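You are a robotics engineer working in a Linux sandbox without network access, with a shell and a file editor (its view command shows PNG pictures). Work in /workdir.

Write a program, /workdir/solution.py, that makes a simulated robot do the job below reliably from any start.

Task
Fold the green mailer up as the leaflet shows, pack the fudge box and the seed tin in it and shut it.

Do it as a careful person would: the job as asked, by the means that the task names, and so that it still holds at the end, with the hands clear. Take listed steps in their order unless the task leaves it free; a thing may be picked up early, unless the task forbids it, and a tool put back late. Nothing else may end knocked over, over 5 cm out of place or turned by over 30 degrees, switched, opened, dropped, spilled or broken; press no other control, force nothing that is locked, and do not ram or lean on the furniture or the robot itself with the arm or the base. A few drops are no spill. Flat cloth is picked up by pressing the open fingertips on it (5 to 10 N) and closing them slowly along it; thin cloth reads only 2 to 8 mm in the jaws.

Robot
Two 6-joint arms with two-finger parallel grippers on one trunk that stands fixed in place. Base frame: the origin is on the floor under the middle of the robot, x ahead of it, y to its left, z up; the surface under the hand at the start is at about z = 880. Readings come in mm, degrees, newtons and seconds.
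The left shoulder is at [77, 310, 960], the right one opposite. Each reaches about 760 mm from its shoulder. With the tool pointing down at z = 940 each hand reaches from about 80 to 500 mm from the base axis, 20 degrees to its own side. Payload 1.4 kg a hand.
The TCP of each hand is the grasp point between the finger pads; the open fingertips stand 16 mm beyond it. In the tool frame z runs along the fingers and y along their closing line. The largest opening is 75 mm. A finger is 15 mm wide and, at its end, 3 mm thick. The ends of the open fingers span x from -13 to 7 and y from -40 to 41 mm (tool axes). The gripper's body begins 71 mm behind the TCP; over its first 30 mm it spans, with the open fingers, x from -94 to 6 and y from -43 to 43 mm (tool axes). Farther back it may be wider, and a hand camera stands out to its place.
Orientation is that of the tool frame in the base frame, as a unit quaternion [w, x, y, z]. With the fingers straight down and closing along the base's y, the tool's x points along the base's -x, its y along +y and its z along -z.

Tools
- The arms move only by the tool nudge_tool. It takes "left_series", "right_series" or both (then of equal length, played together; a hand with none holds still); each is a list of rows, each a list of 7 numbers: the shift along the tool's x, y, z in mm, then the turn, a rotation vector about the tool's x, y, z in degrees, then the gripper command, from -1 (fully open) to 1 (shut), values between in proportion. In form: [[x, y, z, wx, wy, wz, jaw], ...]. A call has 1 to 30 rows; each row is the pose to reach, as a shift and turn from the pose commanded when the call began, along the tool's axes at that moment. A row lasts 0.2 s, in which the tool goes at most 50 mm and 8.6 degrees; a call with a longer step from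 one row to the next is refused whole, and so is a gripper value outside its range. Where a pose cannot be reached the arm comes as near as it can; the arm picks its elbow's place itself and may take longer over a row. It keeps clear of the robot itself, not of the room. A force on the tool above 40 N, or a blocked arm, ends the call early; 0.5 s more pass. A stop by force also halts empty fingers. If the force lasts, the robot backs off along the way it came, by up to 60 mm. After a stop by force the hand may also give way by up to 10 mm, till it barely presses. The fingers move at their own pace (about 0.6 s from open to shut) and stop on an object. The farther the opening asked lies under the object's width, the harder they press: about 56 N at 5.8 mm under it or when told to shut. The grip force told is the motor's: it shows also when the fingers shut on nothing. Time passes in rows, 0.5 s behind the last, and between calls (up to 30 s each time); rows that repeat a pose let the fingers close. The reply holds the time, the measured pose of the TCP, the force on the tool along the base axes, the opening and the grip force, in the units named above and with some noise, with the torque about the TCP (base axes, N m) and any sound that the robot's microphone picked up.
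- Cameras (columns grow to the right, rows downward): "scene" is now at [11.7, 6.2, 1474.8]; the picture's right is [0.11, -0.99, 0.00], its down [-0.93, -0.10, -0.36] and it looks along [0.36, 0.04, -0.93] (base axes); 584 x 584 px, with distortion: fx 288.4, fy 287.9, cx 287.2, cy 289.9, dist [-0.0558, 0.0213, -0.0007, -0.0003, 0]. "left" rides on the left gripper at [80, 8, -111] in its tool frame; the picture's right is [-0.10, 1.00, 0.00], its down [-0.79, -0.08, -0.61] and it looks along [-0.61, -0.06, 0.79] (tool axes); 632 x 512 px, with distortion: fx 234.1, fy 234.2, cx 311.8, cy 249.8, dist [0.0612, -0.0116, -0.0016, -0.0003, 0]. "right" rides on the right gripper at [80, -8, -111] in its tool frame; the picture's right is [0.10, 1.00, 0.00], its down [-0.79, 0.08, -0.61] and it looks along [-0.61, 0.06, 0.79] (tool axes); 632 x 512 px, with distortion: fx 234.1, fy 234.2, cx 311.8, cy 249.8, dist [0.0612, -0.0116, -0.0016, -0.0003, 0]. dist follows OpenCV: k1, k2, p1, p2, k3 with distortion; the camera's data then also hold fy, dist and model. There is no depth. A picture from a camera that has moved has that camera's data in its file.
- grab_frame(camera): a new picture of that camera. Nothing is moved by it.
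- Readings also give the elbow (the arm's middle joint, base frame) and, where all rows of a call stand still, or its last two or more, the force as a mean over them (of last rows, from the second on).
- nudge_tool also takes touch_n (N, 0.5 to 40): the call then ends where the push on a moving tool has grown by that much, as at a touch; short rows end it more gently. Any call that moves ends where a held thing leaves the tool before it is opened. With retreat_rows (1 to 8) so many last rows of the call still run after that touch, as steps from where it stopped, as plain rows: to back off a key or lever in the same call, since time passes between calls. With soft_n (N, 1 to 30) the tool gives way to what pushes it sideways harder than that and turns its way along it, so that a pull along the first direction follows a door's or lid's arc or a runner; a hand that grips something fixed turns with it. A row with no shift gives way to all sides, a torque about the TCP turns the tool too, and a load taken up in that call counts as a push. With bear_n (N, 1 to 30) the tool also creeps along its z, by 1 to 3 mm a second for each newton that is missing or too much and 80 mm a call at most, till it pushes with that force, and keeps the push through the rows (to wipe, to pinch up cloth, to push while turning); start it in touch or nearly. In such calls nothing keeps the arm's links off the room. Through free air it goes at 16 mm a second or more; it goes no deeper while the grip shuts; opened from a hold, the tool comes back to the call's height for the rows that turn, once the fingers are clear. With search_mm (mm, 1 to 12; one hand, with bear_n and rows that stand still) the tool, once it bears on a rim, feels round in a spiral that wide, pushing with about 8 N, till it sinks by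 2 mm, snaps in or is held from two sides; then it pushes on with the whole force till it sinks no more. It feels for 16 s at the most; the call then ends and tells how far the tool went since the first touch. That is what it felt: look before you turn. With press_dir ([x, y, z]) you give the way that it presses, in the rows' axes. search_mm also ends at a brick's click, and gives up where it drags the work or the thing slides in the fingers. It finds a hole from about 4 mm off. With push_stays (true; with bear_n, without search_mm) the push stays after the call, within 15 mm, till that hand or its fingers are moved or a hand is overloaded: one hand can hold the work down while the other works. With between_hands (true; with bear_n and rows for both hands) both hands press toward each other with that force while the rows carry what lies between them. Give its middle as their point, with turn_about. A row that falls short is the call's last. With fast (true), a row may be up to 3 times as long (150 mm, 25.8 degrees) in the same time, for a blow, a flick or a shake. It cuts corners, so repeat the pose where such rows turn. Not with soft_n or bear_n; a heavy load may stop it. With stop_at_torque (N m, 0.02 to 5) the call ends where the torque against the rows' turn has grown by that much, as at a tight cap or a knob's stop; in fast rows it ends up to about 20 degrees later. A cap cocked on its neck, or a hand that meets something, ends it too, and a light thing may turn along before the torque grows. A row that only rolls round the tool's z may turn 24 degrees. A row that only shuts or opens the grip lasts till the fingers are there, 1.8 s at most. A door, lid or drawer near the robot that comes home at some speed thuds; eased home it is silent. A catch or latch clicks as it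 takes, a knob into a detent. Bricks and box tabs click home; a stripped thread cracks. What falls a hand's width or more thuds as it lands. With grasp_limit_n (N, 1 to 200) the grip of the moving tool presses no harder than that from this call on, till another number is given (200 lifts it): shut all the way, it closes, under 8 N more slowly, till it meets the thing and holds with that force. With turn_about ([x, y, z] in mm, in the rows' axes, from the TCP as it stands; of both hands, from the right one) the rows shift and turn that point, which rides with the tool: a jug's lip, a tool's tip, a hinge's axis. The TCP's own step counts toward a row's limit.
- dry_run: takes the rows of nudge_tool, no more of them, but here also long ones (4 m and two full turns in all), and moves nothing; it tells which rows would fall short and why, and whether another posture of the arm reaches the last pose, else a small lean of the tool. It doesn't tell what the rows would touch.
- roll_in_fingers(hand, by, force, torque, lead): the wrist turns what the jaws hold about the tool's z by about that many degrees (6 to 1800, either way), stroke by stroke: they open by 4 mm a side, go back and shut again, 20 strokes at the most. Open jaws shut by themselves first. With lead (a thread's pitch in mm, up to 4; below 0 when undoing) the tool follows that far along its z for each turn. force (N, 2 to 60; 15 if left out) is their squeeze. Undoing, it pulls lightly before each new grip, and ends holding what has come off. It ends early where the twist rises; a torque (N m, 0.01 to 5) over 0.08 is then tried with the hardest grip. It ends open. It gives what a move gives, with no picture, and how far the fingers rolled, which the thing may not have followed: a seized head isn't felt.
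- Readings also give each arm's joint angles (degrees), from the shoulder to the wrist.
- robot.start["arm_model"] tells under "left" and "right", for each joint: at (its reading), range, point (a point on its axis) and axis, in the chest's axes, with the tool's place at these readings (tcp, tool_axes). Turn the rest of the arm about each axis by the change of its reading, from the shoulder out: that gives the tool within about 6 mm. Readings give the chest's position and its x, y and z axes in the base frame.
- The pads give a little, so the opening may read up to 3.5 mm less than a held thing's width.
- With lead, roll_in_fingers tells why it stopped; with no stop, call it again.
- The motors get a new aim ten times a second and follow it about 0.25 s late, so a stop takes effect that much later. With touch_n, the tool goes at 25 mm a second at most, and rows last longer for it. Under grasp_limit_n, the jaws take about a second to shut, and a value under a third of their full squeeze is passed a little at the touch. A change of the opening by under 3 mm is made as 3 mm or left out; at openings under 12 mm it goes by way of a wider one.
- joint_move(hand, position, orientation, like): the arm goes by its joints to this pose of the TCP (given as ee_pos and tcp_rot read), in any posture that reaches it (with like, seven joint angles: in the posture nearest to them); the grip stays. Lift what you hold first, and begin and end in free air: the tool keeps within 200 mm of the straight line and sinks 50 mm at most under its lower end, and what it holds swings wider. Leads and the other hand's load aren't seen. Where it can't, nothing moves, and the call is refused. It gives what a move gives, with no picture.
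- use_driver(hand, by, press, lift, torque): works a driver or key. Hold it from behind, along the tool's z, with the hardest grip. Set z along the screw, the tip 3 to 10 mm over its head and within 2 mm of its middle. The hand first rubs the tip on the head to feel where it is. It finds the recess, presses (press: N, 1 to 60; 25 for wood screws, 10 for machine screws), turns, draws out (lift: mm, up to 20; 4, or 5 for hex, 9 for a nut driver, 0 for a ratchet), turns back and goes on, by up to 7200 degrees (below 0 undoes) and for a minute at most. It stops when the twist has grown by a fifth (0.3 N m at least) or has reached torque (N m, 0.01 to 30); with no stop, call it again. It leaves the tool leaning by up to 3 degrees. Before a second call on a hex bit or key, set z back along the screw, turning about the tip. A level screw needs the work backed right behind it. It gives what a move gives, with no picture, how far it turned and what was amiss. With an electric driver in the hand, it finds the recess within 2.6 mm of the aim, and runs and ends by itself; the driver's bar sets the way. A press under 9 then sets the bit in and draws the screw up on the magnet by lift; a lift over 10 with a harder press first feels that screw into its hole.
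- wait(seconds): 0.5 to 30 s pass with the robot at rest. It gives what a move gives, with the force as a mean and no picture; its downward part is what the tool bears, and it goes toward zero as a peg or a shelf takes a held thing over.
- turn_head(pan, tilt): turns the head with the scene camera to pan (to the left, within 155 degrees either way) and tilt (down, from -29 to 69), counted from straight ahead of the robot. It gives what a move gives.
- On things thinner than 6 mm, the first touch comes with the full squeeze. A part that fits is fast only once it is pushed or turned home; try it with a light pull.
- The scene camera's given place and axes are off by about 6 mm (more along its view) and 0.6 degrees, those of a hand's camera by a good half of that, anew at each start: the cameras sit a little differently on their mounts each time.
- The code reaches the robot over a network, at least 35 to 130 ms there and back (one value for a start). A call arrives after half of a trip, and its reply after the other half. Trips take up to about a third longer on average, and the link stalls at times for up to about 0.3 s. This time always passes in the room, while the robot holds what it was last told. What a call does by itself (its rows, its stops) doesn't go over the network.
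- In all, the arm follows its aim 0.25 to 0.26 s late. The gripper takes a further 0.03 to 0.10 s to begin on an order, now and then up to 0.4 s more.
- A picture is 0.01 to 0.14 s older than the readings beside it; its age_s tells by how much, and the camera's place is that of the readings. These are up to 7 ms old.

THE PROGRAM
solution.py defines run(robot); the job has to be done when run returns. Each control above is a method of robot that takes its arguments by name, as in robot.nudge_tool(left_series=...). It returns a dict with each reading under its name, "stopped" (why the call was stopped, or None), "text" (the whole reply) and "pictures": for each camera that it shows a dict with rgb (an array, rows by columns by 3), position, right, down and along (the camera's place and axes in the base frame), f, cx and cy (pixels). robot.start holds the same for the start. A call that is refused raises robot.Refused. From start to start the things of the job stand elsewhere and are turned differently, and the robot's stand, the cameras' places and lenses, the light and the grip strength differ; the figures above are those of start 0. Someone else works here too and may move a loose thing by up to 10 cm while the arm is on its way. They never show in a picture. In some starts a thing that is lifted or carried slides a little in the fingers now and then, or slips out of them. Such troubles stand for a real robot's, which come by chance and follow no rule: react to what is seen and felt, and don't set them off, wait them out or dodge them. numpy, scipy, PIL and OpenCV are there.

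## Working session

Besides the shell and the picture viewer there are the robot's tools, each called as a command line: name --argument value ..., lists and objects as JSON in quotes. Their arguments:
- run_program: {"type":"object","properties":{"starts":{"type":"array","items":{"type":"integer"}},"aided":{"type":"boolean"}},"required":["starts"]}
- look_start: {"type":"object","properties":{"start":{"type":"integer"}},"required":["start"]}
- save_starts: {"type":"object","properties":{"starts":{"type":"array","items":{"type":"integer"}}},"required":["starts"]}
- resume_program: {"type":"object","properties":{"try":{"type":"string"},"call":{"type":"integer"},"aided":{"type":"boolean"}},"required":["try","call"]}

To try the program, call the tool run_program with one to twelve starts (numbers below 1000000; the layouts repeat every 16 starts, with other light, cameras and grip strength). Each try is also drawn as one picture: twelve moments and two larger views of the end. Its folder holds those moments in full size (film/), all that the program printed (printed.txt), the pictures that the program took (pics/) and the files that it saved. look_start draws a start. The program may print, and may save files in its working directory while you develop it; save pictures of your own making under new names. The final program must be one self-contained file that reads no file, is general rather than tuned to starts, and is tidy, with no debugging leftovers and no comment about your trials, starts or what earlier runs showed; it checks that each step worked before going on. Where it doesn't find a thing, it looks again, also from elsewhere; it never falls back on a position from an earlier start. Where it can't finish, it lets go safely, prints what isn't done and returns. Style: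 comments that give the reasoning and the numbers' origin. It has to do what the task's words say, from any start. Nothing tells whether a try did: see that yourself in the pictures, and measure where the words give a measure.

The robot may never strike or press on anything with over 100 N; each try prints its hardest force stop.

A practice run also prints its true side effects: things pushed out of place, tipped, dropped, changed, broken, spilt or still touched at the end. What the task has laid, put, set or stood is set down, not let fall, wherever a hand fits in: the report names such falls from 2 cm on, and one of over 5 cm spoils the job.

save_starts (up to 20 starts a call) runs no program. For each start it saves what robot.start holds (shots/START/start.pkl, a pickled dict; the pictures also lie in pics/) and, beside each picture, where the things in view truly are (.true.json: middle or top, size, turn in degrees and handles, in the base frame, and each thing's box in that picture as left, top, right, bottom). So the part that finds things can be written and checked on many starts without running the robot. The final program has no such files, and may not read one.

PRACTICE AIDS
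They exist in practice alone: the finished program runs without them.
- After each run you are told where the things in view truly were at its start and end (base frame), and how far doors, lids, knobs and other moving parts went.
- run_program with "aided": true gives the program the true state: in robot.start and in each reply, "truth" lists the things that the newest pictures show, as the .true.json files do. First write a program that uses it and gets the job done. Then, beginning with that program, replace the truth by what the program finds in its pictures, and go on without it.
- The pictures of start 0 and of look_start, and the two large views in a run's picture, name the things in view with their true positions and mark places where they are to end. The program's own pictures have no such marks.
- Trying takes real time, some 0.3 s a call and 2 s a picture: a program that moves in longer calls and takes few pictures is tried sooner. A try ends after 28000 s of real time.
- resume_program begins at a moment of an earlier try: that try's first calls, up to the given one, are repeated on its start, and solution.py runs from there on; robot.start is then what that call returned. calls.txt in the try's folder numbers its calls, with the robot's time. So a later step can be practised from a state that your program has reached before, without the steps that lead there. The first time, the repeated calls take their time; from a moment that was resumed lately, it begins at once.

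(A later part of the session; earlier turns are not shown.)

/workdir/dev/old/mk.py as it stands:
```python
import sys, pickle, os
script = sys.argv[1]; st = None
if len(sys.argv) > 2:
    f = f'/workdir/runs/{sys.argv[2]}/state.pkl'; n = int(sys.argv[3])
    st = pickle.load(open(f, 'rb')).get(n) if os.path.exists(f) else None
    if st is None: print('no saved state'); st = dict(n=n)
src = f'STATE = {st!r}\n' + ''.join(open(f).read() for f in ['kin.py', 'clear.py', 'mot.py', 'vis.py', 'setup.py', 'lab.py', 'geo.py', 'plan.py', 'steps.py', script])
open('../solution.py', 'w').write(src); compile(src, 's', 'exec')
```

View /tmp/v.png

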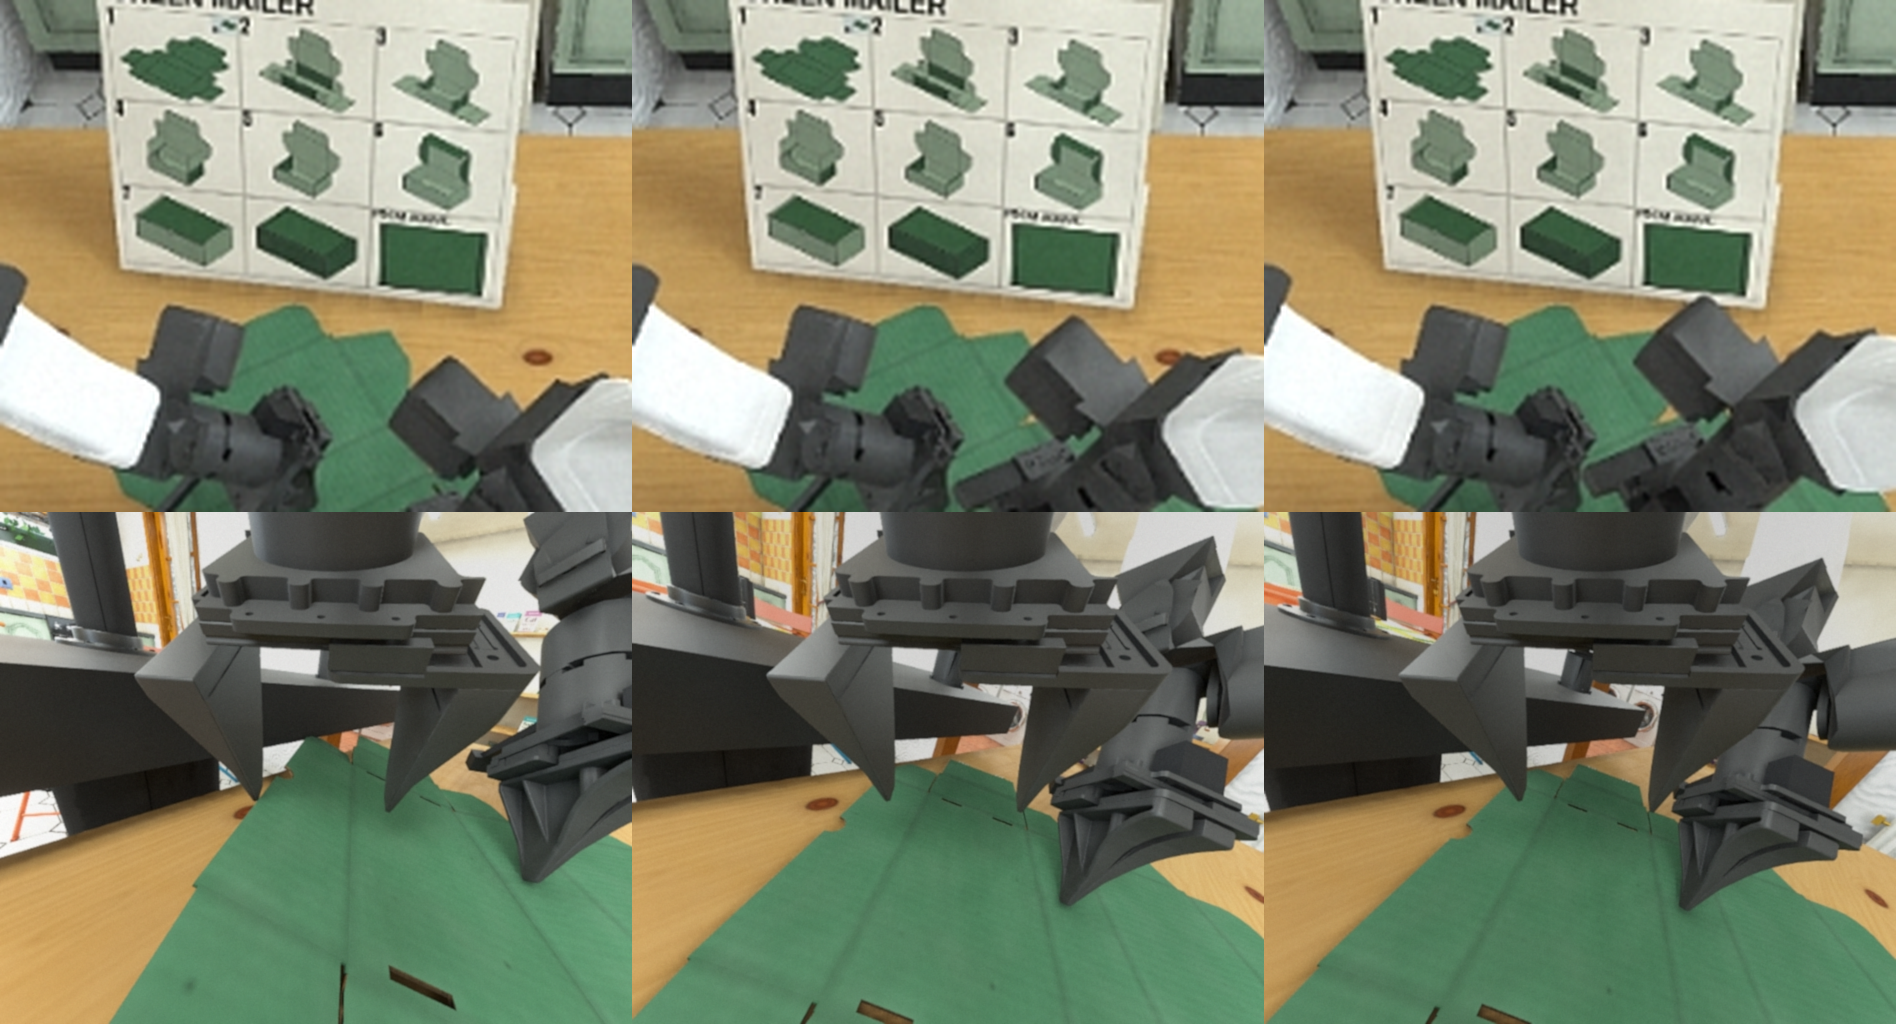

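```bash
cd /workdir; sed -n 286,506p src/f_job.py
```

```text
        def check_edge():
            # Without the card before it, the finger would run some 30 mm past its aim.
            if self.lag(arm) @ self.box.pose[:3, 1] > 20:
                raise Trouble('the finger has slipped off the edge')

        flat = self.fold('front') < 13
        if flat:
            self.push_blank()
        how = self.choose([(arm, u, posture, pitch, held) for pitch, posture, u, arm, held in product(
            (6, 14), [(28, 180), (40, 180), (45, 180), (14, 0)], (40, 85), self.arms[::-1],
            product((40, 45), (0, -10, 20)))], stances)
        arm, holder = how[0], self.other(how[0])
        stand, start = ((-5, 0), 0) if flat else ((8, 46), self.fold('front') - 10)
        # Bent by 33 degrees, the back crease keeps about 5, which hold the edge 17 mm up.
        top = 33 - np.clip(self.fold('back') - 2, 0, 10)
        self.approach({holder: lambda: hold(how, *stand).withdrawn(0, 45),
                       arm: lambda: on_arc(how, start, 0, off=8, drop=-45)})
        # Folded far over, the wall presses its ears on the side panels, which bends them back.
        self.expect({'base': 8, 'back': 8, 'front': 85, 'left front ear': -16, 'right front ear': -16})
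        self.move({holder: [hold(how, *stand).withdrawn(0, 3), hold(how, *stand)]})
        # The card is 3 mm thick, so the finger must come along the table, which it feels for.
        drop = self.feel_table(arm, on_arc(how, 0, 0, off=8)) if flat else 0
        self.move({arm: [on_arc(how, start, 0, 8, drop), on_arc(how, start, 0, -4, drop)]}, step=8)
        if flat:
            self.move({arm: [on_arc(how, 0, drop=drop + 0.5)], holder: [hold(how, *stand, 4)]},
                      step=12, hold=1)
            check_edge()
            # Friction holds the pad up on the edge with some 6 N. Beyond that it is on the table.
            for depth in np.arange(2, 10, 1.5):
                if self.upward_force(arm) < 8:
                    self.move({arm: [on_arc(how, 0, drop=drop + depth)]})
            self.move({arm: [on_arc(how, angle, drop=drop, hinge=66.5)
                             for angle in (0.5, 1.5, *np.linspace(3, top, 11))]}, hold=6)
            check_edge()
            self.move({arm: [on_arc(how, *at, hinge=66.5) for at in ((22, 7), (12, 3), (10, 0, 9))]
                       + [on_arc(how, 3, 0, 8, drop), on_arc(how, 3, 0, -4, drop)]})
            self.move({arm: [on_arc(how, 3, drop=drop)]}, step=12)
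            self.move({holder: [hold(how, -12, gap, 2) for gap in (0, 15, 30, 46)]}, hold=1)
            self.move({holder: [hold(how, 8, against=2)]}, swing=5)
        if start < 38:
            self.move({arm: [on_arc(how, angle, np.interp(angle, [35, 55], [10, 7]), drop=drop)
                             for angle in np.arange(start + 3, 42, 5)]})
        self.move({arm: [on_arc(how, angle, np.interp(angle, [110, 155], [7, 11]))
                         for angle in np.linspace(max(start, 40), 140, 13)[1:]],
                   holder: [hold(how, 3)]}, step=14)
        # The push now runs along the stiff fingers, so the last degrees are taken one by one.
        for angle in (145, 150, 155):
            if self.upward_force(arm) < 17:
                self.move({arm: [on_arc(how, angle, 11)]})
        self.move({arm: [arm.aim]}, hold=12)
        self.move({arm: [on_arc(how, angle, 0) for angle in (140, 120, 100, 85, 70)]
                   + [on_arc(how, 70, 0, drop=-40)]}, step=25)
        self.move({holder: [hold(how, 3).withdrawn(0, 50)]})

    def raise_back(self, held_at, top, hold):
        """The right hand presses on the mailer held_at mm from its middle, so that the bend in the
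        back crease lifts the lid off the table. One left finger goes under it from the side, swings
        lid and back wall over to the angle top and stays there for hold rows."""
        left, right = self.left, self.right

        def under_lid(angle, force=1.5, u=90, lid=None):
            # The pad lies only 25 degrees off the lid, or it would wedge the wing up instead. The
            # hand rolls with the lid, which keeps the other finger off it.
            axes = (turn(Z, angle / 9 - 30) @ turn(V, -25) @ turn(U, 0.62 * angle)
                    @ np.column_stack([-V, Z, -U]))
            # The lid's own crease gives by about a tenth of the wall's angle.
            frame = folded('lid', {'back': angle, 'lid': angle / 10 if lid is None else lid})
            point = apply(frame, (u, 222, -np.interp(angle, [0, 30], [-5, 3])))
            return self.aim(left, point + OPEN / 2 * axes[:, 1], axes, OPEN, force * frame[:3, 2])

        def press():
            # 24 N hold some 10 N sideways by friction.
            return self.aim(right, (held_at, -32, CARD + 2), leaning(30, 0, -110), 0, -24 * Z)

        self.slide(360, 130)
        start, rest = max(self.fold('back') - 12, 0), top / 2
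        self.approach({right: lambda: press().withdrawn(0, 75),
                       left: lambda: under_lid(start, 0, 180).withdrawn(0, 35)})
        self.expect({'base': 0, 'back': rest, 'lid': 2, 'left wing': 15})
        self.move({right: [press().withdrawn(0, 4), press()]}, step=25)
        self.move({left: [under_lid(start, 0, 175), under_lid(start, 0)]
                   + [under_lid(angle) for angle in np.linspace(start, top, 9)[1:]]},
                  step=25, hold=hold)
        back = [under_lid(angle, 0, lid=2) for angle in np.linspace(top, rest - 10, 5)[1:]]
        self.move({left: back + [back[-1].withdrawn(90)]}, step=30)
        self.move({right: [press().withdrawn(0, 75)]}, step=30)

    # ------------------------------------------------------------------------------ ears and sides

    def ears_in(self, arm):
        return min(self.fold(f'{arm.name} {wall} ear') for wall in ('back', 'front')) > 62

    def fold_ears(self, arm):
        """Sweep the two ears on this hand's side in to 165 degrees, which leaves about 85."""
        # The mailer lies nearer the left arm, so the wrists need different postures.
        postures = {self.left: [(30, 22, -15), (35, 0, -15)],
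                    self.right: [(45, 25, 150), (40, 0, 195)]}[arm]
        back_axes, front_axes = (leaning(*posture) for posture in postures)
        self.approach({arm: lambda: self.aim(arm, (215, 30, 65), back_axes)})
        for wall, sign, axes in (('back', 1, back_axes), ('front', -1, front_axes)):
            def behind(angle, force=0, radius=50):
                name = f'right {wall} ear'
                return self.push(arm, name, {name: angle}, (105 + radius, 86 * sign), axes, force)

            start = min(self.fold(f'{arm.name} {wall} ear'), 0) - 16
            self.expect({f'{arm.name} {wall} ear': 85})
            self.move({arm: [behind(start, radius=88), behind(start)]
                       + [behind(angle, 1 + angle / 160) for angle in range(5, 166, 20)]},
                      step=45, swing=8, hold=7)
            self.move({arm: [behind(angle) for angle in (135, 105, 75)]
                       + [self.aim(arm, (190, -20, 45), front_axes)]}, step=45, swing=8)

    def fold_left_ears(self):
        self.hold_front(self.right, self.free_way(390, 130))
        self.fold_ears(self.left)
        self.release(self.right)

    def fold_right_ears(self):
        self.hold_front(self.left)
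        self.fold_ears(self.right)
        self.release(self.left)

    def at_side(self, arm, u, z, lean, gap=0, force=(0, 0)):
        """An aim in the cross-section of a side wall, with the jaws closing in that plane. The
        gripper's body points toward the lid, so it is tilted away from it."""
        return self.aim(arm, (u, -20, z), turn(V, lean) @ leaning(0, 18, -90), gap,
                        (force[0], 0, force[1]))

    def astride_side(self, arm, inner, outer, force=(0, 0)):
        """The same, given by the places (u, z) of the two fingertips."""
        du, dz = np.subtract(outer, inner)
        return self.at_side(arm, *np.add(inner, outer) / 2, np.degrees(np.arctan2(-dz, du)),
                            np.hypot(du, dz), force)

    def raise_side(self, arm, grip, roll, pitch, height):
        """The other hand tips the mailer by its grip; a finger goes under the side at this height
        and stands it up, and the jaws take it between them."""
        holder = self.other(arm)
        names = [f'{arm.name} {name}' for name in SIDE]
        if self.fold(names[2]) > 40:
            # Rolled before but not locked, it stands like a hook, which the open jaws go round.
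            self.approach({arm: lambda: self.astride_side(arm, (106, 96), (144, 32)).withdrawn(50)})
            self.move({arm: [self.astride_side(arm, (106, 96), (144, 32))]})
            self.expect({names[0]: 88})
        else:
            self.approach({arm: lambda: self.at_side(arm, 268, height + 35, 52)})
            self.move({arm: [self.at_side(arm, 265, height, 52)],
                       holder: [self.tilted(holder, grip, roll, pitch)]}, step=30, hold=1)
            self.move({arm: [self.at_side(arm, 222, height, 52)]})
            arc = [self.at_side(arm, 108.4 + 112 * cosd(angle) + 4 * sind(angle),
                                1.5 + 112 * sind(angle) - 4 * cosd(angle),
                                52 - max(angle - 70, 0) / 4, force=(-sind(angle), cosd(angle)))
                   for angle in (12 + height / 3, 28, 42, 56, 70, 85, 98)]
            self.expect(dict(zip(names, (90, 28, 15))))
            self.sprung = dict(zip(names, (50, 10, 10)))
            self.move({arm: arc, holder: [self.tilted(holder, grip, 0, pitch).pressing(-8 * Z)]},
                      step=30)
        self.move({arm: [self.astride_side(arm, (73, 100), (118, 56), (-1.5, -1))],
                   holder: [self.tilted(holder, grip, 0, -pitch / 10).pressing(-5 * Z)]}, step=12)

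    def roll_over(self, arm):
        """The outer finger backs the wall, the inner one rolls its top over the ears. Squeezed at
        its foot, the inner wall's tabs click into the slots of the base."""
        self.expect({f'{arm.name} {name}': angle for name, angle in (
            ('front ear', 90), ('back ear', 90), ('wall top', 81), ('inner wall', 99))})
        self.sprung = {f'{arm.name} {name}': angle for name, angle in zip(SIDE, (51, 35, 62))}
        if arm is self.right:
            self.sprung['back'] = 73
        self.expect({'front': 89.5, 'back': 89.5})
        self.move({arm: [self.astride_side(arm, (58, 76), (111, 43), (0, -2)),
                         self.astride_side(arm, (55, 58), (111, 33), (0, -2))]}, step=16)
        self.move({arm: [self.astride_side(arm, (57, 38), (111, 22), (0, -1)),
                         self.astride_side(arm, (72, 17), (111, 13))]}, step=16)
        for u in (102, 103, 104):
            self.move({arm: [self.at_side(arm, u - 3, 10, -2, 30)]}, step=16, hold=1)
            self.move({arm: [self.at_side(arm, u, 10, 0)]}, hold=3)
            # Outer wall, ear and inner wall lie within 9.5 mm once the tabs are over their slots.
            if self.width(arm) < 12:
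                break
        self.move({arm: [self.at_side(arm, 105, 11, 0)] * 2
                   + [self.at_side(arm, 105, 9, 0, force=(0, -11))]}, step=6, hold=1, grasp_limit_n=7)
        self.move({arm: [self.at_side(arm, 105, 8, 0, 30), self.at_side(arm, 105, 25, 0, 30)]},
                  step=10, hold=1, grasp_limit_n=200)

    def side_locked(self, arm):
        """Locked, the three creases add up to 270 degrees; else they spring back to about 150."""
        angles = [self.fold(f'{arm.name} {name}') for name in SIDE]
        return angles[0] > 80 and sum(angles) > 220

    def lock_right_side(self):
        """The back wall still leans out and holds its ear too high for the side to roll over it.
        So the left hand pulls it upright by the other ear."""
        left, right = self.left, self.right

        def on_ear(wall):
            frame = folded('right back ear', {'back': wall, 'right back ear': self.fold('left back ear')})
            return self.aim(left, apply(frame, (149, 110.5, CARD / 2)),
                            frame[:3, :3] @ turn(Z, -38) @ turn(U, 90))

        self.raise_side(right, self.hold_front(left), 11.5, 10, 30)
        self.release(left)
        self.approach({left: lambda: on_ear(self.fold('back')).withdrawn(55).opened(35)})
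        self.pinch(left, on_ear(self.fold('back')))
        # Past upright, the wall itself would be in the way of the side's top.
        self.move({left: [on_ear(86), on_ear(87).pressing(-6 * Z)]}, step=8, swing=5, hold=1)
        self.expect({'back': 87})
        self.look()
        self.roll_over(right)
        self.release(right)
        self.release(left, 35)

    def hold_right_side(self):
        right = self.right
        self.approach({right: lambda: self.at_side(right, 105, 25, 0, 40).withdrawn(65)})
        grip = self.at_side(right, 105, 25, 0)
        self.pinch(right, grip)
        self.move({right: [grip.pressing(-6 * Z)]})
        return grip

    def push_wing_back(self):
```

```bash
cd /workdir; cat src/e_motion.py src/c_mailer.py
```

```text
# ------------------------------------------------------------------------------------ motion

def plan_route(arm, first, last, room):
    """Rows of joint angles from first to last that keep the hand's balls 28 mm from everything,
    or less near the two ends. room gives each ball's clearance for rows of angles."""
    lever = np.array([7, 7, 6, 5, 3.5, 2.5])  # mm that a degree of each joint moves the hand
    at_first, at_last = room(np.array([first, last]))

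    def trace(via, step):
        corners = np.vstack([first, via, last])
        way = np.cumsum(np.r_[0, np.linalg.norm(np.diff(corners, axis=0) * lever, axis=1) + 1e-6])
        along = np.linspace(0, way[-1], int(way[-1] / step) + 3)
        return np.column_stack([np.interp(along, way, q) for q in corners.T]), along

    def judge(via):
        angles, along = trace(via, 22)
        gain = 0.2 * along[:, None]
        wanted = np.minimum(28, np.minimum(at_first + gain, at_last + gain[::-1]))
        short = np.maximum(wanted - room(angles), 0).max(1)
        return along[-1] + 2 * (short**2).sum(), short.max(), via

    # Three corners are shaken at random: now as detours of the tool, now as small changes.
    rng = np.random.default_rng(0)
    ends = arm.chain([first, last])[0]
    cost, short, via = judge(first + np.outer([.2, .5, .8], last - first))
    for k in range(1200):
        if short < 4 and (k == 0 or k > 330):
            break
        if k % 400 < 120:
            shares = np.sort(rng.choice([0, .25, .5, .75, 1], 3))
            detours = rng.uniform([-130, -60, 0], [40, 60, 150]) * rng.random((3, 1))
            trial = [arm.solve(shift(d) @ between(*ends, s))[0] for s, d in zip(shares, detours)]
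        else:
            corners = np.vstack([first, via, last])
            straighter = ((corners[:-2] + corners[2:]) / 2 - via) * rng.random(6)
            shake = rng.normal(size=6) * rng.choice([12, 35, 90]) / lever
            trial = via + (shake if k % 2 else straighter) * rng.choice([0, .5, 1], size=(3, 1))
        cost, short, via = min((cost, short, via), judge(np.clip(trial, arm.LOW + 4, arm.HIGH - 4)),
                               key=lambda verdict: verdict[0])
    if short > 18:
        raise Trouble(f'there is no free way for the {arm.name} hand')
    return trace(via, 4)[0]


class Body:
    """The robot: moves its two arms round the mailer and takes its pictures."""

    def __init__(self, robot):
        self.robot, self.reply = robot, robot.start
        self.left, self.right = self.arms = [Arm(name, robot.start) for name in ('left', 'right')]
        self.scene_error = np.eye(4)
        # Until it is found, only the height counts: that of an ordinary table.
        self.box = Box(level(400, 150, 740, -90), {})

    def other(self, arm):
        return self.right if arm is self.left else self.left

    def width(self, arm):
        return self.reply[arm.name + '_width']

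    def upward_force(self, arm):
        return self.reply[arm.name + '_force'][2]

    def lag(self, arm):
        """How far the fingertips stand off their aim; in free air the height is good to 1 mm."""
        return apply(arm.true_pose(arm.read(self.reply)), TIP * Z) - apply(arm.aim.pose, TIP * Z)

    def picture(self, camera):
        return View(self.robot.grab_frame(camera=camera)['pictures'][camera])

    def view(self, arm=None):
        """A picture of an arm's camera or of the scene camera, from where that truly is."""
        view = self.picture(arm.name if arm else 'scene')
        view.pose = arm.true_camera(view.pose) if arm else view.pose @ self.scene_error
        return view

    def ease(self, stance):
        """The least room that the aims of a stance (by arm) leave: degrees to a joint's limit, or
        mm to the robot itself, or from the table to all of the hand behind the fingers."""
        rooms, balls = [], {arm: (np.zeros((1, 3)), 0) for arm in self.arms}
        for arm, aim in stance.items():
            angles, margin = arm.angles_for(aim)
            (centres,), radii = arm.balls(angles, aim.gap)
            balls[arm] = centres, radii
            rooms += [margin - 5, (centres[:, 2] - radii)[8:].min() - self.box.pose[2, 3]]
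        return min(rooms + [self_clearance(*balls[arm], balls[self.other(arm)]).min()
                            for arm in stance])

    def choose(self, options, stances, least=-5, ample=10):
        """The first option whose stances leave ample room, or else the one that leaves most. The
        room may be a little below 0, because the balls are about 5 mm bigger than the hand."""
        best, most = None, least
        for option in options:
            room = np.inf
            for stance in stances(option):
                room = min(room, self.ease(stance))
                if room <= most:
                    break
            else:
                best, most = option, room
                if most > ample:
                    break
        if best is None:
            raise Trouble('it is out of reach')
        return best

    def play(self, rows, **options):
        """Send rows of aims (by arm); the shorter series holds its last aim."""
        count = max(map(len, rows.values()))
        rows = {arm: aims + aims[-1:] * (count - len(aims)) for arm, aims in rows.items()}
        commands = {arm: [arm.command_for(aim) for aim in aims] for arm, aims in rows.items()}
        for first in range(0, count, 30):
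            part = range(first, min(first + 30, count))
            self.reply = self.robot.nudge_tool(**options, **{
                arm.name + '_series': [[*to_six(inv(arm.command) @ commands[arm][k]).tolist(),
                                        float(1 - 2 * rows[arm][k].gap / OPEN)] for k in part]
                for arm in rows})
            for arm in rows:
                arm.aim, arm.command = rows[arm][part[-1]], commands[arm][part[-1]]
            if self.reply['stopped'] or 'out of reach' in self.reply['text']:
                # The robot now counts its rows from where the hands have got to.
                for arm in rows:
                    arm.command, arm.adrift = arm.read(self.reply), True
                    arm.aim = Aim(arm.true_pose(arm.command), arm.aim.gap)
                # Jaws that slide along a panel look to the robot as if they had lost it.
                slid = re.search(r'row (\d+) .*held thing left', self.reply['text'])
                if not slid:
                    raise Trouble(self.reply['stopped'] or 'a hand fell short of its aim')
                done = first + int(slid[1]) - 1
                return self.move({arm: aims[done:] for arm, aims in rows.items()}, **options)

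    def move(self, ways, step=20, swing=7, hold=0, **options):
        """Take each arm straight through its aims, by at most step mm and swing degrees in a row
        (0.2 s), and stay for hold rows. An aim's opening is asked for all the way to it."""
        rows = {arm: [] for arm in ways}
        for arm, aims in ways.items():
            for last, aim in zip([arm.aim] + aims, aims):
                span = apart(arm.command_for(last), arm.command_for(aim))
                count = int((span / [step, swing]).max()) + 1
                rows[arm] += [Aim(between(last.pose, aim.pose, share), aim.gap,
                                  last.force + share * (aim.force - last.force))
                              for share in np.arange(1, count + 1) / count]
        count = max(map(len, rows.values())) + hold
        self.play({arm: aims + aims[-1:] * (count - len(aims)) for arm, aims in rows.items()},
                  **options)

    def travel(self, arm, goal, load=()):
        """Take a hand through free air to a goal. load: balls that cover what it carries."""
        cloud = cKDTree(self.box.cloud()[::3])
        other = self.other(arm)
        (others,), other_radii = other.balls(other.solve(other.aim.pose)[0], other.aim.gap)
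        gap = max(self.width(arm), goal.gap)

        def room(angles):
            centres, radii = arm.balls(angles, gap, load)
            # Besides the mailer: the goods on the table (30 mm high), and the room to the right
            # of the table and behind the work, where the counter and the leaflet stand.
            to_things = np.min([cloud.query(centres, distance_upper_bound=90)[0],
                                centres[..., 2] - self.box.pose[2, 3] - 30,
                                to_block(centres, [-999, -999, 0], [999, -470, 960]),
                                to_block(centres, [680, -999, 0], [999, 999, 1000])], axis=0)
            to_self = self_clearance(centres, radii, (others[::2], other_radii[::2]))
            return np.minimum(to_things - radii, to_self + 13)

        arm.command_for(goal)  # raises if it is out of reach
        poses = arm.chain(plan_route(arm, arm.solve(arm.aim.pose)[0], arm.solve(goal.pose)[0],
                                     room))[0]
        # Fast rows of up to 70 mm and 17 degrees, with a soft start and end.
        way = np.cumsum([0] + [(apart(*pair) / [70, 17]).max() for pair in zip(poses, poses[1:])])
        time = np.linspace(0, 1, int(way[-1] * 1.25) + 3)[1:-1]
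        stations = way[-1] * (0.55 * time + 0.45 * (1 - np.cos(np.pi * time)) / 2)
        rows = [Aim(poses[k], goal.gap) for k in np.searchsorted(way, stations)]
        self.play({arm: rows + [goal] * 2}, fast=True)
        if arm.adrift:
            # Only this call takes a pose outright, so it brings the two commands together again.
            x, y, z, w = Rotation.from_matrix(arm.command[:3, :3]).as_quat().tolist()
            self.reply = self.robot.joint_move(
                hand=arm.name, position=arm.command[:3, 3].tolist(), orientation=[w, x, y, z],
                like=self.reply[arm.name + '_joint angles'])
            arm.adrift = False

    def release(self, arm, gap=38):
        """Stop pressing, open the jaws and draw the hand back along its fingers."""
        loose = Aim(arm.aim.pose, max(gap, arm.aim.gap))
        back, up = self.choose([(60, 5), (45, 25), (20, 50), (0, 5)],
                               lambda way: [{arm: loose.withdrawn(*way)}])
        self.move({arm: [loose] * 3 + [loose.withdrawn(back, up)]}, step=25, grasp_limit_n=200)


# ------------------------------------------------------------------------------------ mailer

CARD = 2.9  # thickness


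class Panel:
    """One stiff piece of the blank: the crease that joins it to its parent, and its outline."""

    def __init__(self, parent, hinge, axis, outline):
        self.parent, self.hinge, self.axis = parent, np.array([*hinge, CARD / 2]), axis
        corners = np.array(outline, np.float32)
        if cv2.contourArea(corners, oriented=True) < 0:
            corners = corners[::-1].copy()
        rim, along = [], []
        for a, b in zip(corners, np.roll(corners, -1, axis=0)):
            length = np.linalg.norm(b - a)
            count = int(length / 6) + 1
            rim += [a + (b - a) * (k + 0.5) / count for k in range(count)]
            along += [(b - a) / length] * count
        (u0, v0), (u1, v1) = corners.min(0), corners.max(0)
        grid = [p for p in product(np.arange(u0 + 4, u1, 9), np.arange(v0 + 4, v1, 9))
                if cv2.pointPolygonTest(corners, (float(p[0]), float(p[1])), False) > 0]
        self.corners, self.rim, self.cloud = (
            np.insert(np.array(p, float), 2, CARD / 2, axis=1) for p in (corners, rim, rim + grid))
        self.along = np.insert(np.array(along, float), 2, 0, axis=1)


def die_cut():
    """The panels as they lie flat, measured in hand-camera pictures. Parents come first."""
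    def whole(half):
        return half + [(-u, v) for u, v in half[::-1]]

    notch = [(4, -120.8), (9, -124.8), (11, -131)]
    panels = {
        # While the back wall is bent but little, the lid outweighs the base and tips it up.
        'base': Panel(None, (0, 66.5), -U, whole([(108.4, -66.5), (108.4, 66.5)])),
        'front': Panel('base', (0, -66.5), -U, whole(notch + [(105, -131), (105, -66.5)])),
        'back': Panel('base', (0, 66.5), U, whole([(105, 66.5), (105, 131.5)])),
        'lid': Panel('back', (0, 131.5), U, whole([(97.3, 131.5), (97.3, 261.5)])),
        'flap': Panel('lid', (0, 261.5), U,
                      whole([(91.7, 261.5), (91.7, 301), (86, 315), (71, 322)]))}
    for side, sign in (('left', -1), ('right', 1)):
        for name, parent, outline in (
                ('front ear', 'front',
                 [(105, -129.3), (143, -126.3), (167, -112.7), (167, -69.7), (105, -69.7)]),
                ('back ear', 'back',
                 [(105, 69.7), (167, 69.7), (167, 113), (143, 126.7), (105, 129.6)]),
                ('outer wall', 'base',
                 [(108.4, -67.6), (173.4, -67.6), (173.4, 67.6), (108.4, 67.6)]),
                ('wall top', side + ' outer wall',
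                 [(173.4, -63.3), (180, -63.3), (180, 63.3), (173.4, 63.3)]),
                ('inner wall', side + ' wall top',
                 [(180, -63), (243.2, -60.4), (243.2, 60.4), (180, 63)]),
                ('wing', 'lid', [(97.3, 135.3), (112, 139.7), (125.2, 149.7), (136, 162.5),
                                 (152.5, 189.5), (152.5, 236.7), (97.3, 255.6)])):
            panels[f'{side} {name}'] = Panel(parent, (sign * outline[0][0], 0), -sign * V,
                                             [(sign * u, v) for u, v in outline])
    return panels


PANELS = die_cut()
SIDE = ('outer wall', 'wall top', 'inner wall')


def folded(name, folds):
    """The motion that takes a panel from the flat blank to where these fold angles put it."""
    if name is None:
        return np.eye(4)
    panel = PANELS[name]
    return folded(panel.parent, folds) @ about(panel.hinge, panel.axis, folds.get(name, 0))


class Box(NamedTuple):
    """The mailer's pose on the table and the angle of each crease (0: flat)."""
    pose: np.ndarray
    folds: dict

    def frames(self):
        frames = {None: self.pose}
        for name, panel in PANELS.items():
            frames[name] = frames[panel.parent] @ about(panel.hinge, panel.axis,
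                                                        self.folds.get(name, 0))
        return [frames[name] for name in PANELS]

    def cloud(self):
        return np.vstack([apply(F, p.cloud) for F, p in zip(self.frames(), PANELS.values())])

    def bent(self, folds):
        return Box(self.pose, {**self.folds, **folds})

    def slid(self, du, dv, angle):
        return Box(self.pose @ level(du, dv, 0, angle), self.folds)

    def aim(self, arm, tip, axes, gap=0, force=(0, 0, 0)):
        """An aim from the point between the fingertips, the tool's axes and a force in the box
        frame. They are written for the right hand and mirrored for the left one."""
        mirror = np.array([-arm.side, 1, 1])
        axes = mirror[:, None] * axes * [1, -arm.side, 1]
        return Aim(self.pose @ pose(axes, mirror * tip - TIP * axes[:, 2]), gap,
                   self.pose[:3, :3] @ (mirror * force))
```

```bash
cd /workdir; cat src/a_geometry.py src/b_arm.py; cat dev/mk.py dev/wrap.py dev/ed.py dev/sm
```

```text
"""Fold the green roll-end mailer, pack the fudge box and the seed tin in it, and shut it.

The order is the leaflet's: front and back wall up, the four ears in, each side rolled over its
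ears until the tabs click, the goods in, wings and tuck flap in, lid down.

The flat blank, whose shape is known, first serves to calibrate the arms and cameras. From then
on its outline is fitted in the pictures before every step (where does it lie?) and after it (did
the fold take?). Creases keep only about 55 % of a bend, so most are folded well past their goal.

Units are mm, degrees and N. A pose is a 4 x 4 matrix. The box frame has its origin on the table
under the middle of the base, u to the right, v toward the lid and z up.
"""
import re
from itertools import product
from typing import NamedTuple

import cv2
import numpy as np
from scipy.ndimage import binary_opening, gaussian_filter, map_coordinates
from scipy.optimize import least_squares
from scipy.spatial import cKDTree
from scipy.spatial.transform import Rotation


class Trouble(Exception):
    """A step cannot be done, or did not work although it was repeated."""


# ---------------------------------------------------------------------------------- geometry

U, V, Z = np.eye(3)


def sind(angle):
    return np.sin(np.radians(angle))


def cosd(angle):
    return np.cos(np.radians(angle))


def pose(rotation, position):
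    T = np.eye(4)
    T[:3, :3], T[:3, 3] = rotation, position
    return T


def shift(vector):
    return pose(np.eye(3), vector)


def turn(axis, angle):
    """Rotation matrix about a unit axis."""
    x, y, z = axis
    K = np.array([[0, -z, y], [z, 0, -x], [-y, x, 0]])
    return np.eye(3) + sind(angle) * K + (1 - cosd(angle)) * K @ K


def about(point, axis, angle):
    """The motion that turns about the line through a point."""
    R = turn(axis, angle)
    return pose(R, point - R @ point)


def inv(T):
    return pose(T[:3, :3].T, -T[:3, :3].T @ T[:3, 3])


def apply(T, points):
    return np.asarray(points, float) @ T[:3, :3].T + T[:3, 3]


def to_six(T):
    """A pose as shift and rotation vector, the form of a row of nudge_tool."""
    return np.concatenate([T[:3, 3], Rotation.from_matrix(T[:3, :3]).as_rotvec(degrees=True)])


def from_six(six):
    return pose(Rotation.from_rotvec(six[3:], degrees=True).as_matrix(), six[:3])


def apart(A, B):
    """Distance and angle between two poses."""
    return np.linalg.norm(to_six(inv(A) @ B).reshape(2, 3), axis=1)


def between(A, B, share):
    return A @ from_six(share * to_six(inv(A) @ B))


def level(x, y, z, yaw):
    return pose(turn(Z, yaw), [x, y, z])


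def yaw_of(T):
    return np.degrees(np.arctan2(T[1, 0], T[0, 0]))


def leaning(inward, backward, azimuth):
    """Axes of the right tool in the box frame. The fingers point down, tilted toward the box's
    middle and toward the lid. The camera rides inward (azimuth 0), in front (-90) or outward."""
    across = np.cross(-Z, [-sind(inward) / cosd(inward), sind(backward) / cosd(backward), -1])
    slope = np.linalg.norm(across)
    tilt = turn(across / (slope + 1e-12), np.degrees(np.arctan(slope)))
    return tilt @ turn(Z, -azimuth) @ turn(V, 180)


def to_block(points, low, high):
    """Distance of points from a block that is square to the axes."""
    return np.linalg.norm(np.maximum(np.maximum(low - points, points - high), 0), axis=-1)


# -------------------------------------------------------------------------------------- arms

TIP = 16  # the fingertips stand this far beyond the TCP
OPEN = 75


class Aim(NamedTuple):
    """Where a hand is truly to be, its opening and the force that it is to exert."""
    pose: np.ndarray
    gap: float
    force: np.ndarray = np.zeros(3)

    def moved(self, motion):
        return self._replace(pose=motion @ self.pose)

    def withdrawn(self, back, up=0):
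        """Drawn back along the fingers and lifted, pressing on nothing."""
        return Aim(shift(up * Z) @ self.pose @ shift(-back * Z), self.gap)

    def opened(self, gap):
        return self._replace(gap=gap)

    def pressing(self, force):
        return self._replace(force=np.asarray(force, float))


class Arm:
    """Kinematics of one arm, and the difference between where it is read and where it is."""

    # Joints of the left arm at the angles HOME, and their ranges, from the robot's arm model.
    HOME = np.array([0, 0, 90, 0, 90, 0])
    POINTS = np.array([[60, 300, 919.1], [80, 300, 960], [80, 300, 1224],
                       [325, 300, 1284], [399, 300, 1284], [434.3, 300, 1284]])
    AXES = np.array([[0, 0, -1], [0, 1, 0], [0, 1, 0], [0, 1, 0], [0, 0, 1], [-1, 0, 0]])
    LOW = np.array([-148, -88, 2, -88, 2, -118])
    HIGH = np.array([173, 118, 175, 88, 178, 118])
    # N m per radian, from how far the hand stays behind its command under a known push.
    STIFFNESS = np.array([330, 330, 190, 20, 13, 10])
    # Sag that the motors do not see, in degrees per metre of the hand's lever. This and the tilt
    # of the mount in placed() belong to the arm's build and were measured with its camera.
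    SAG = np.array([0, 1.14, 0.65, 4.5, 6.46, 0])
    # Usual size of what calibrate() finds: offsets of the six joints, a shift of the whole arm,
    # and the shift and turn of the camera on its mount.
    SPREAD = np.array([.6, .4, .5, 2.5, 1.3, 1.9, 2.5, 1.5, 1, 2, 2, 3.2, .25, .25, .2])

    def __init__(self, name, start):
        self.name = name
        self.side = 1 if name == 'left' else -1
        self.errors = np.zeros(15)
        self.command = self.read(start)
        self.mount = inv(self.command) @ camera_pose(start['pictures'][name])
        self.aim = Aim(self.true_pose(self.command), OPEN)
        self.adrift = True  # command is a reading, which is some mm off what the robot holds

    def read(self, reply):
        w, x, y, z = reply[self.name + '_tcp_rot']
        return pose(Rotation.from_quat([x, y, z, w]).as_matrix(), reply[self.name + '_ee_pos'])

    def chain(self, angles):
        """Tool poses, joint points and joint axes for rows of joint angles."""
        angles = np.atleast_2d(angles) - self.HOME
        T = np.tile(np.eye(4), (len(angles), 1, 1))
        points, axes = [], []
        for point, axis, q in zip(self.POINTS * [1, self.side, 1],
                                  self.AXES * [self.side, 1, self.side], angles.T):
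            points.append(T[:, :3, :3] @ point + T[:, :3, 3])
            axes.append(T[:, :3, :3] @ axis)
            joint = np.tile(np.eye(4), (len(angles), 1, 1))
            joint[:, :3, :3] = Rotation.from_rotvec(np.outer(q, axis), degrees=True).as_matrix()
            joint[:, :3, 3] = point - joint[:, :3, :3] @ point
            T = T @ joint
        tool = pose(turn(V, 90), [565.3, 300 * self.side, 1240])
        return T @ tool, np.stack(points, 1), np.stack(axes, 1)

    def solve(self, T):
        """Joint angles for a tool pose, and the degrees left to the nearest limit (< 0: none)."""
        x, z = T[:3, 0], T[:3, 2]
        wrist = T[:3, 3] - 44 * x - 166.3 * z - [60, 300 * self.side, 960]
        heading = np.arctan2(wrist[1], wrist[0])
        ahead = np.array([np.cos(heading), np.sin(heading), 0])
        across = np.array([-ahead[1], ahead[0], 0])
        # Joints 2 to 4 are parallel: a two-link arm in the upright plane through the wrist.
        pitch = np.arctan2(-z[2], z @ ahead)
        out = np.hypot(wrist[0], wrist[1]) - 20 - 74 * np.cos(pitch)
        up = wrist[2] + 74 * np.sin(pitch)
        upper, fore, reach = 264, np.hypot(245, 60), np.hypot(out, up)
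        bend = np.arccos(np.clip((reach**2 - upper**2 - fore**2) / (2 * upper * fore), -1, 1))
        q2 = np.arctan2(out, up) - np.arctan2(fore * np.sin(bend), upper + fore * np.cos(bend))
        q3 = bend + np.arctan2(60, 245)
        q4 = (pitch - q2 - q3 + 1.5 * np.pi) % (2 * np.pi) - np.pi
        q5 = np.pi / 2 + self.side * np.arcsin(np.clip(z @ across, -1, 1))
        x0 = -ahead * np.sin(pitch) - Z * np.cos(pitch)
        roll = np.arctan2(-T[:3, 1] @ x0, x @ x0)
        q = np.degrees([-self.side * heading, q2, q3, q4, q5, -self.side * roll])
        return q, min((q - self.LOW).min(), (self.HIGH - q).min(), (upper + fore - reach) / 1.5)

    def torques(self, q, point, force):
        """Joint torques (N m) of a force at a point that is given in the tool frame."""
        (T,), (points,), (axes,) = self.chain(q)
        return np.cross(axes, apply(T, point) - points) @ force / 1000

    def offsets(self, q):
        return self.errors[:6] + self.SAG * self.torques(q, [-44, 0, -110], -Z)

    def placed(self):
        """Where the arm as a whole truly stands. The joint offsets are made up for at one
        posture, hand down in front of the shoulder, so the tool is read rightly there."""
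        posture = np.array([0, 20, 80, 80, 90, 0])
        read, true = self.chain([posture, posture + self.errors[:6]])[0][:, :3, 3]
        return shift(self.errors[6:9] + [-0.5, 0, 2.8] + read - true) @ about(read, V, -1.13)

    def true_pose(self, read):
        q = self.solve(read)[0]
        return self.placed() @ self.chain(q + self.offsets(q))[0][0]

    def true_camera(self, read_camera):
        return self.true_pose(read_camera @ inv(self.mount)) @ self.mount @ from_six(self.errors[9:])

    def angles_for(self, aim):
        """The joint angles to command, and the degrees left to a limit. The joints are soft, so
        a force is had by aiming past the spot."""
        q, margin = self.solve(inv(self.placed()) @ aim.pose)
        q += np.degrees(self.torques(q, TIP * Z, aim.force) / self.STIFFNESS) - self.offsets(q)
        return q, min(margin, (q - self.LOW).min(), (self.HIGH - q).min())

    def command_for(self, aim):
        q, margin = self.angles_for(aim)
        if margin < -1:
            raise Trouble(f'the {self.name} hand cannot reach')
        return self.chain(q)[0][0]

    def balls(self, angles, gap, load=()):
        """Centres (for each row of angles) and radii of balls that cover hand and forearm."""
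        fingers = [(x, side * (gap / 2 + half), z, half + 5) for side in (-1, 1)
                   for x, z, half in ((-1, 10, 2), (-4, -6, 4), (-9, -24, 8), (-16, -46, 12))]
        rack = [(x, y, -84, 19) for x in (-79, -56, -32, -9) for y in (-29, 0, 29)]
        rest = [(-44, 0, -115, 33), (-44, 0, -145, 33), (10, 0, -135, 12), (45, 0, -135, 14),
                (87, 8 * self.side, -121, 24)]
        hand = np.array(fingers + rack + rest + list(load), float)
        T, joints, _ = self.chain(angles)
        on_hand = hand[:, :3] @ T[:, :3, :3].transpose(0, 2, 1) + T[:, None, :3, 3]
        on_arm = [joints[:, 4]] + [joints[:, 3] + t * (joints[:, 2] - joints[:, 3])
                                   for t in (0, .2, .4, .6, .8)]
        return (np.concatenate([on_hand, np.stack(on_arm, 1)], 1),
                np.concatenate([hand[:, 3], [40, 45, 38, 38, 38, 38]]))


def self_clearance(centres, radii, other):
    """Room of each ball beyond the 38 mm that the robot keeps from its own shoulder plate and
    from the balls of its other arm."""
    to_plate = to_block(centres, np.array([-81, -420, 873]), np.array([145, 420, 893]))
    to_other = np.linalg.norm(centres[..., None, :] - other[0], axis=-1) - other[1]
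    return np.minimum(to_plate, to_other.min(-1)) - radii - 38


"""mk.py final | mk.py LAST [try:step ...]"""
import sys, glob, pickle, zlib, base64
src = ''.join(open(f).read() + '\n' for f in sorted(glob.glob('/workdir/src/[a-z]_*.py')))
import re
src = re.sub(r'\n{4,}', '\n\n\n', src).rstrip() + '\n'
if sys.argv[1] != 'final':
    states = []
    extra = ''.join(open(a).read() for a in sys.argv[2:] if a.endswith('.py'))
    for a in [a for a in sys.argv[2:] if not a.endswith('.py')]:
        t, k = a.split(':'); d = pickle.load(open(f'/workdir/runs/{t}/state.pkl', 'rb'))[int(k)]; states.append(d); print(t, 'call', d['n'])
    blob = base64.b64encode(zlib.compress(pickle.dumps(states))).decode() if states else ''
    src += open('/workdir/dev/wrap.py').read() + f'\nLAST = {int(sys.argv[1])}\nSTATES = {blob!r}\n' + extra
compile(src, 's', 'exec'); open('/workdir/solution.py', 'w').write(src)

# ======================================================================== development wrapper
import builtins, pickle, sys, time, zlib, base64, traceback
np.set_printoptions(precision=1, suppress=True, linewidth=250)
NAMES = {'front wall': 'front', 'back wall': 'back', 'lid': 'lid', 'tuck flap': 'flap'}
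for _w in ('left', 'right'):
    NAMES.update({f'{_w} {k}': f'{_w} {k}' for k in ('front ear', 'back ear', 'outer wall', 'wall top', 'inner wall')}); NAMES[f'{_w} lid wing'] = f'{_w} wing'
SHORT = {n: 'TILT' if n == 'base' else ''.join(w[0] for w in n.split()).upper() if ' ' in n else n[:2].upper() for n in PANELS}
def log(*a):
    with open('log.txt', 'a') as f: builtins.print(*a, file=f)
def print(*a): log('!!', *a); builtins.print(*a)
FINE = 1.5
def ints(v): return '[' + ' '.join(f'{x:.1f}' if FINE < 1 else str(int(round(x))) for x in v) + ']'

class Spy:
    def __init__(s, robot):
        s.robot, s.start, s.Refused, s.n, s.p = robot, robot.start, robot.Refused, 0, None
        s.ang, s.shown, s.things, s.t, s.pending = {}, {}, {}, robot.start['t'], None; s.note(robot.start)
    def note(s, r):
        s.t = r.get('t', s.t); s.fresh = set()
        for t in r.get('truth', []):
            s.things[t['name']] = t
            if 'now' in t and t['name'][13:] in NAMES: s.ang[NAMES[t['name'][13:]]] = t['now']; s.fresh.add(NAMES[t['name'][13:]])
    def flush(s):
        if not s.pending: return
        (n, where, r, hands), s.pending = s.pending, None; p = s.p; Mi = inv(p.box.pose); out = f'[{n} {r["t"]:.0f}] {where}'
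        for arm in p.arms:
            if arm.name in hands:
                at = apply(Mi @ arm.true_pose(arm.read(r)), TIP * Z)
                out += f" {arm.name[0]}{ints(at)} d{ints(apply(Mi @ arm.aim.pose, TIP * Z) - at)} F{ints(Mi[:3, :3] @ r[arm.name + '_force'])} w{r[arm.name + '_width']:.1f}"
        m = s.things.get('green mailer')
        if m:
            ms = f" M{ints(m['centre'])}{m['yaw']:.0f}".replace('.0', '') + (f"/{m['tilt']}" if m.get('tilt') else '')
            if ms != s.__dict__.get('ms'): out += ms; s.ms = ms
        for k, a in s.ang.items():
            if abs(a - s.shown.get(k, 0)) > FINE: out += f' {SHORT[k]}={a:.{int(FINE < 1)}f}'; s.shown[k] = a
        log(out)
        extra = [l for l in r['text'].split('\n') if not l.startswith(('t:', 'stops so far', 'left_', 'right_', 'chest', 'head', 'truth')) and 'joints allow' not in l]
        if extra: log('   >>', ' | '.join(extra)[:330])
    def __getattr__(s, name):
        def call(**k):
            s.flush(); f = sys._getframe(1); chain = []
            while f and f.f_code.co_name != 'run':
                if f.f_code.co_name not in ('play', 'move', 'step', '<lambda>', 'call'): chain.append(f'{f.f_code.co_name}:{f.f_lineno}' if not chain else f.f_code.co_name)
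                f = f.f_back
            try: r = getattr(s.robot, name)(**k)
            except s.Refused as e: log('   REFUSED', name, chain, e); raise
            finally: s.n += 1
            s.note(r)
            if name != 'grab_frame': s.pending = (s.n, '<'.join(chain[:2]), r, [h for h in ('left', 'right') if h + '_series' in k or k.get('hand') == h])
            return r
        return call

GOES = 3
class Dev(Packer):
    def step(s, what, action, done):
        n = [0]
        def counted():
            n[0] += 1
            if n[0] > GOES: raise RuntimeError('no more goes')
            action()
        super().step(what, counted, done)
    def picture(s, camera):
        v = super().picture(camera); v.tag = (s.robot.n, camera); return v
    def view(s, arm=None):
        v = super().view(arm); s.taken.append((v.tag, v.pose.copy())); return v
    def look(s):
        s.taken = []; before, seen = s.box, s.seen; G = [s.box.folds, s.seen, {**s.box.folds, **s.sprung}]; G = [f for k, f in enumerate(G) if f not in G[:k]]; t0 = time.time(); super().look(); r = s.robot; m = r.things.get('green mailer')
        where = sys._getframe(1).f_code.co_name; out = f'   look {r.n} {where} moved{to_six(inv(before.pose) @ s.box.pose)[[0, 1, 5]]}'
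        if m: out += f" err{to_six(inv(level(*m['centre'][:2], 740, m['yaw'])) @ s.box.pose)[[0, 1, 5]]}"
        for k in PANELS:
            if before.folds.get(k, 0) != seen.get(k, 0) or (m and abs(s.fold(k) - r.ang.get(k, 0)) > 5): out += f' {SHORT[k]}={s.fold(k):.0f}/{r.ang.get(k, 0):.0f}'
        log(out + f' {time.time() - t0:.0f}s')
        s.looks.append(dict(guesses=G, n=r.n, where=where, views=list(s.taken), pose=before.pose, folds=before.folds, seen=seen, truth=dict(r.ang), M=m, out=tuple(s.box), things={k: r.things.get(k) for k in GOODS}))
        pickle.dump(s.looks, open('looks.pkl', 'wb'))
    def save(s, k):
        d = dict(k=k, n=s.robot.n, arms=[dict(errors=a.errors, command=a.command, mount=a.mount, aim=tuple(a.aim), adrift=a.adrift) for a in s.arms], box=tuple(s.box), ang=dict(s.robot.ang),
                 rest={n: v for n, v in s.__dict__.items() if n not in ('robot', 'reply', 'left', 'right', 'arms', 'box', 'table', 'looks', 'states', 'taken')}, table=(s.table.centre, np.clip(s.table.map, 0, 60).astype(np.uint8)), t=s.robot.t)
        s.states[k] = d; pickle.dump(s.states, open('state.pkl', 'wb'))
    def load(s, d):
        for a, e in zip(s.arms, d['arms']): a.__dict__.update(e); a.aim = Aim(*e['aim'])
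        s.box = Box(*d['box']); s.__dict__.update(d['rest']); s.table = Table.__new__(Table); s.table.centre, s.table.map = d['table'][0], d['table'][1].astype(np.float32)
        s.robot.n = d['n']; s.robot.ang = {**d['ang'], **s.robot.ang}; s.robot.shown = dict(s.robot.ang)

def run(robot):
    spy = Spy(robot); first = 0
    if STATES:
        states = pickle.loads(zlib.decompress(base64.b64decode(STATES)))
        d = min(states, key=lambda d: np.abs(d['arms'][0]['command'][:3, 3] - robot.start['left_ee_pos']).sum() + abs(d['t'] - robot.start['t']) * 10)
        spy.start = dict(robot.start, pictures={h: dict(right=U, down=V, along=Z, position=Z) for h in ('left', 'right')})
    p = spy.p = Dev(spy); p.looks, p.states, p.taken = [], {}, []
    try:
        if STATES: p.load(d); first = d['k']
        else:
            p.get_ready(); spy.flush(); m = spy.things.get('green mailer')
            log('CAL', *[a.errors.round(1).tolist() for a in p.arms], m and to_six(inv(level(*m['centre'][:2], 740, m['yaw'])) @ p.box.pose))
        if 'experiment' in globals(): experiment(p); spy.flush(); return
        for k, step in enumerate(p.steps()):
            if first <= k <= LAST:
                spy.flush(); log(f'== {k} {step[0]} from call {spy.n} t={spy.t:.0f}'); p.save(k); p.step(*step)
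        spy.flush(); log(f'== {LAST + 1} end from call {spy.n} t={spy.t:.0f}'); p.save(LAST + 1)
    except Exception as e:
        spy.flush(); log('FAILED', traceback.format_exc().splitlines()[-1], [f'{f.name}:{f.lineno}' for f in traceback.extract_tb(e.__traceback__)][1:])
def sub(p, *pairs):
    p = '/workdir/src/' + {'a': 'a_geometry', 'b': 'b_arm', 'c': 'c_mailer', 'd': 'd_vision', 'e': 'e_motion', 'f': 'f_job'}[p] + '.py' if len(p) == 1 else p
    s = open(p).read()
    for a, b in zip(pairs[::2], pairs[1::2]):
        if isinstance(a, tuple):
            assert s.count(a[0]) == 1, (a[0], s.count(a[0]))
            i = s.index(a[0]); j = s.index(a[1], i); s = s[:i] + b + s[j:]
        else:
            assert s.count(a) == 1, (a, s.count(a)); s = s.replace(a, b)
    open(p, 'w').write(s)
#!/bin/bash
# summary of the logs of a run number
for d in /workdir/runs/$1_*; do echo "#### $(basename $d)"; grep -E '^==|^!!|>>|FAILED|REFUSED|look [0-9]+ step' $d/log.txt | grep -v 'heard: click' | sed -E 's/ from call / @/; s/look [0-9]+ step //; s/ [0-9]+s$//; s/; the commanded pose is now the measured one//; s/ (L|R)(F|B)E=8[0-9]\/(89|90)//g' | cut -c1-${2:-170}; done
```

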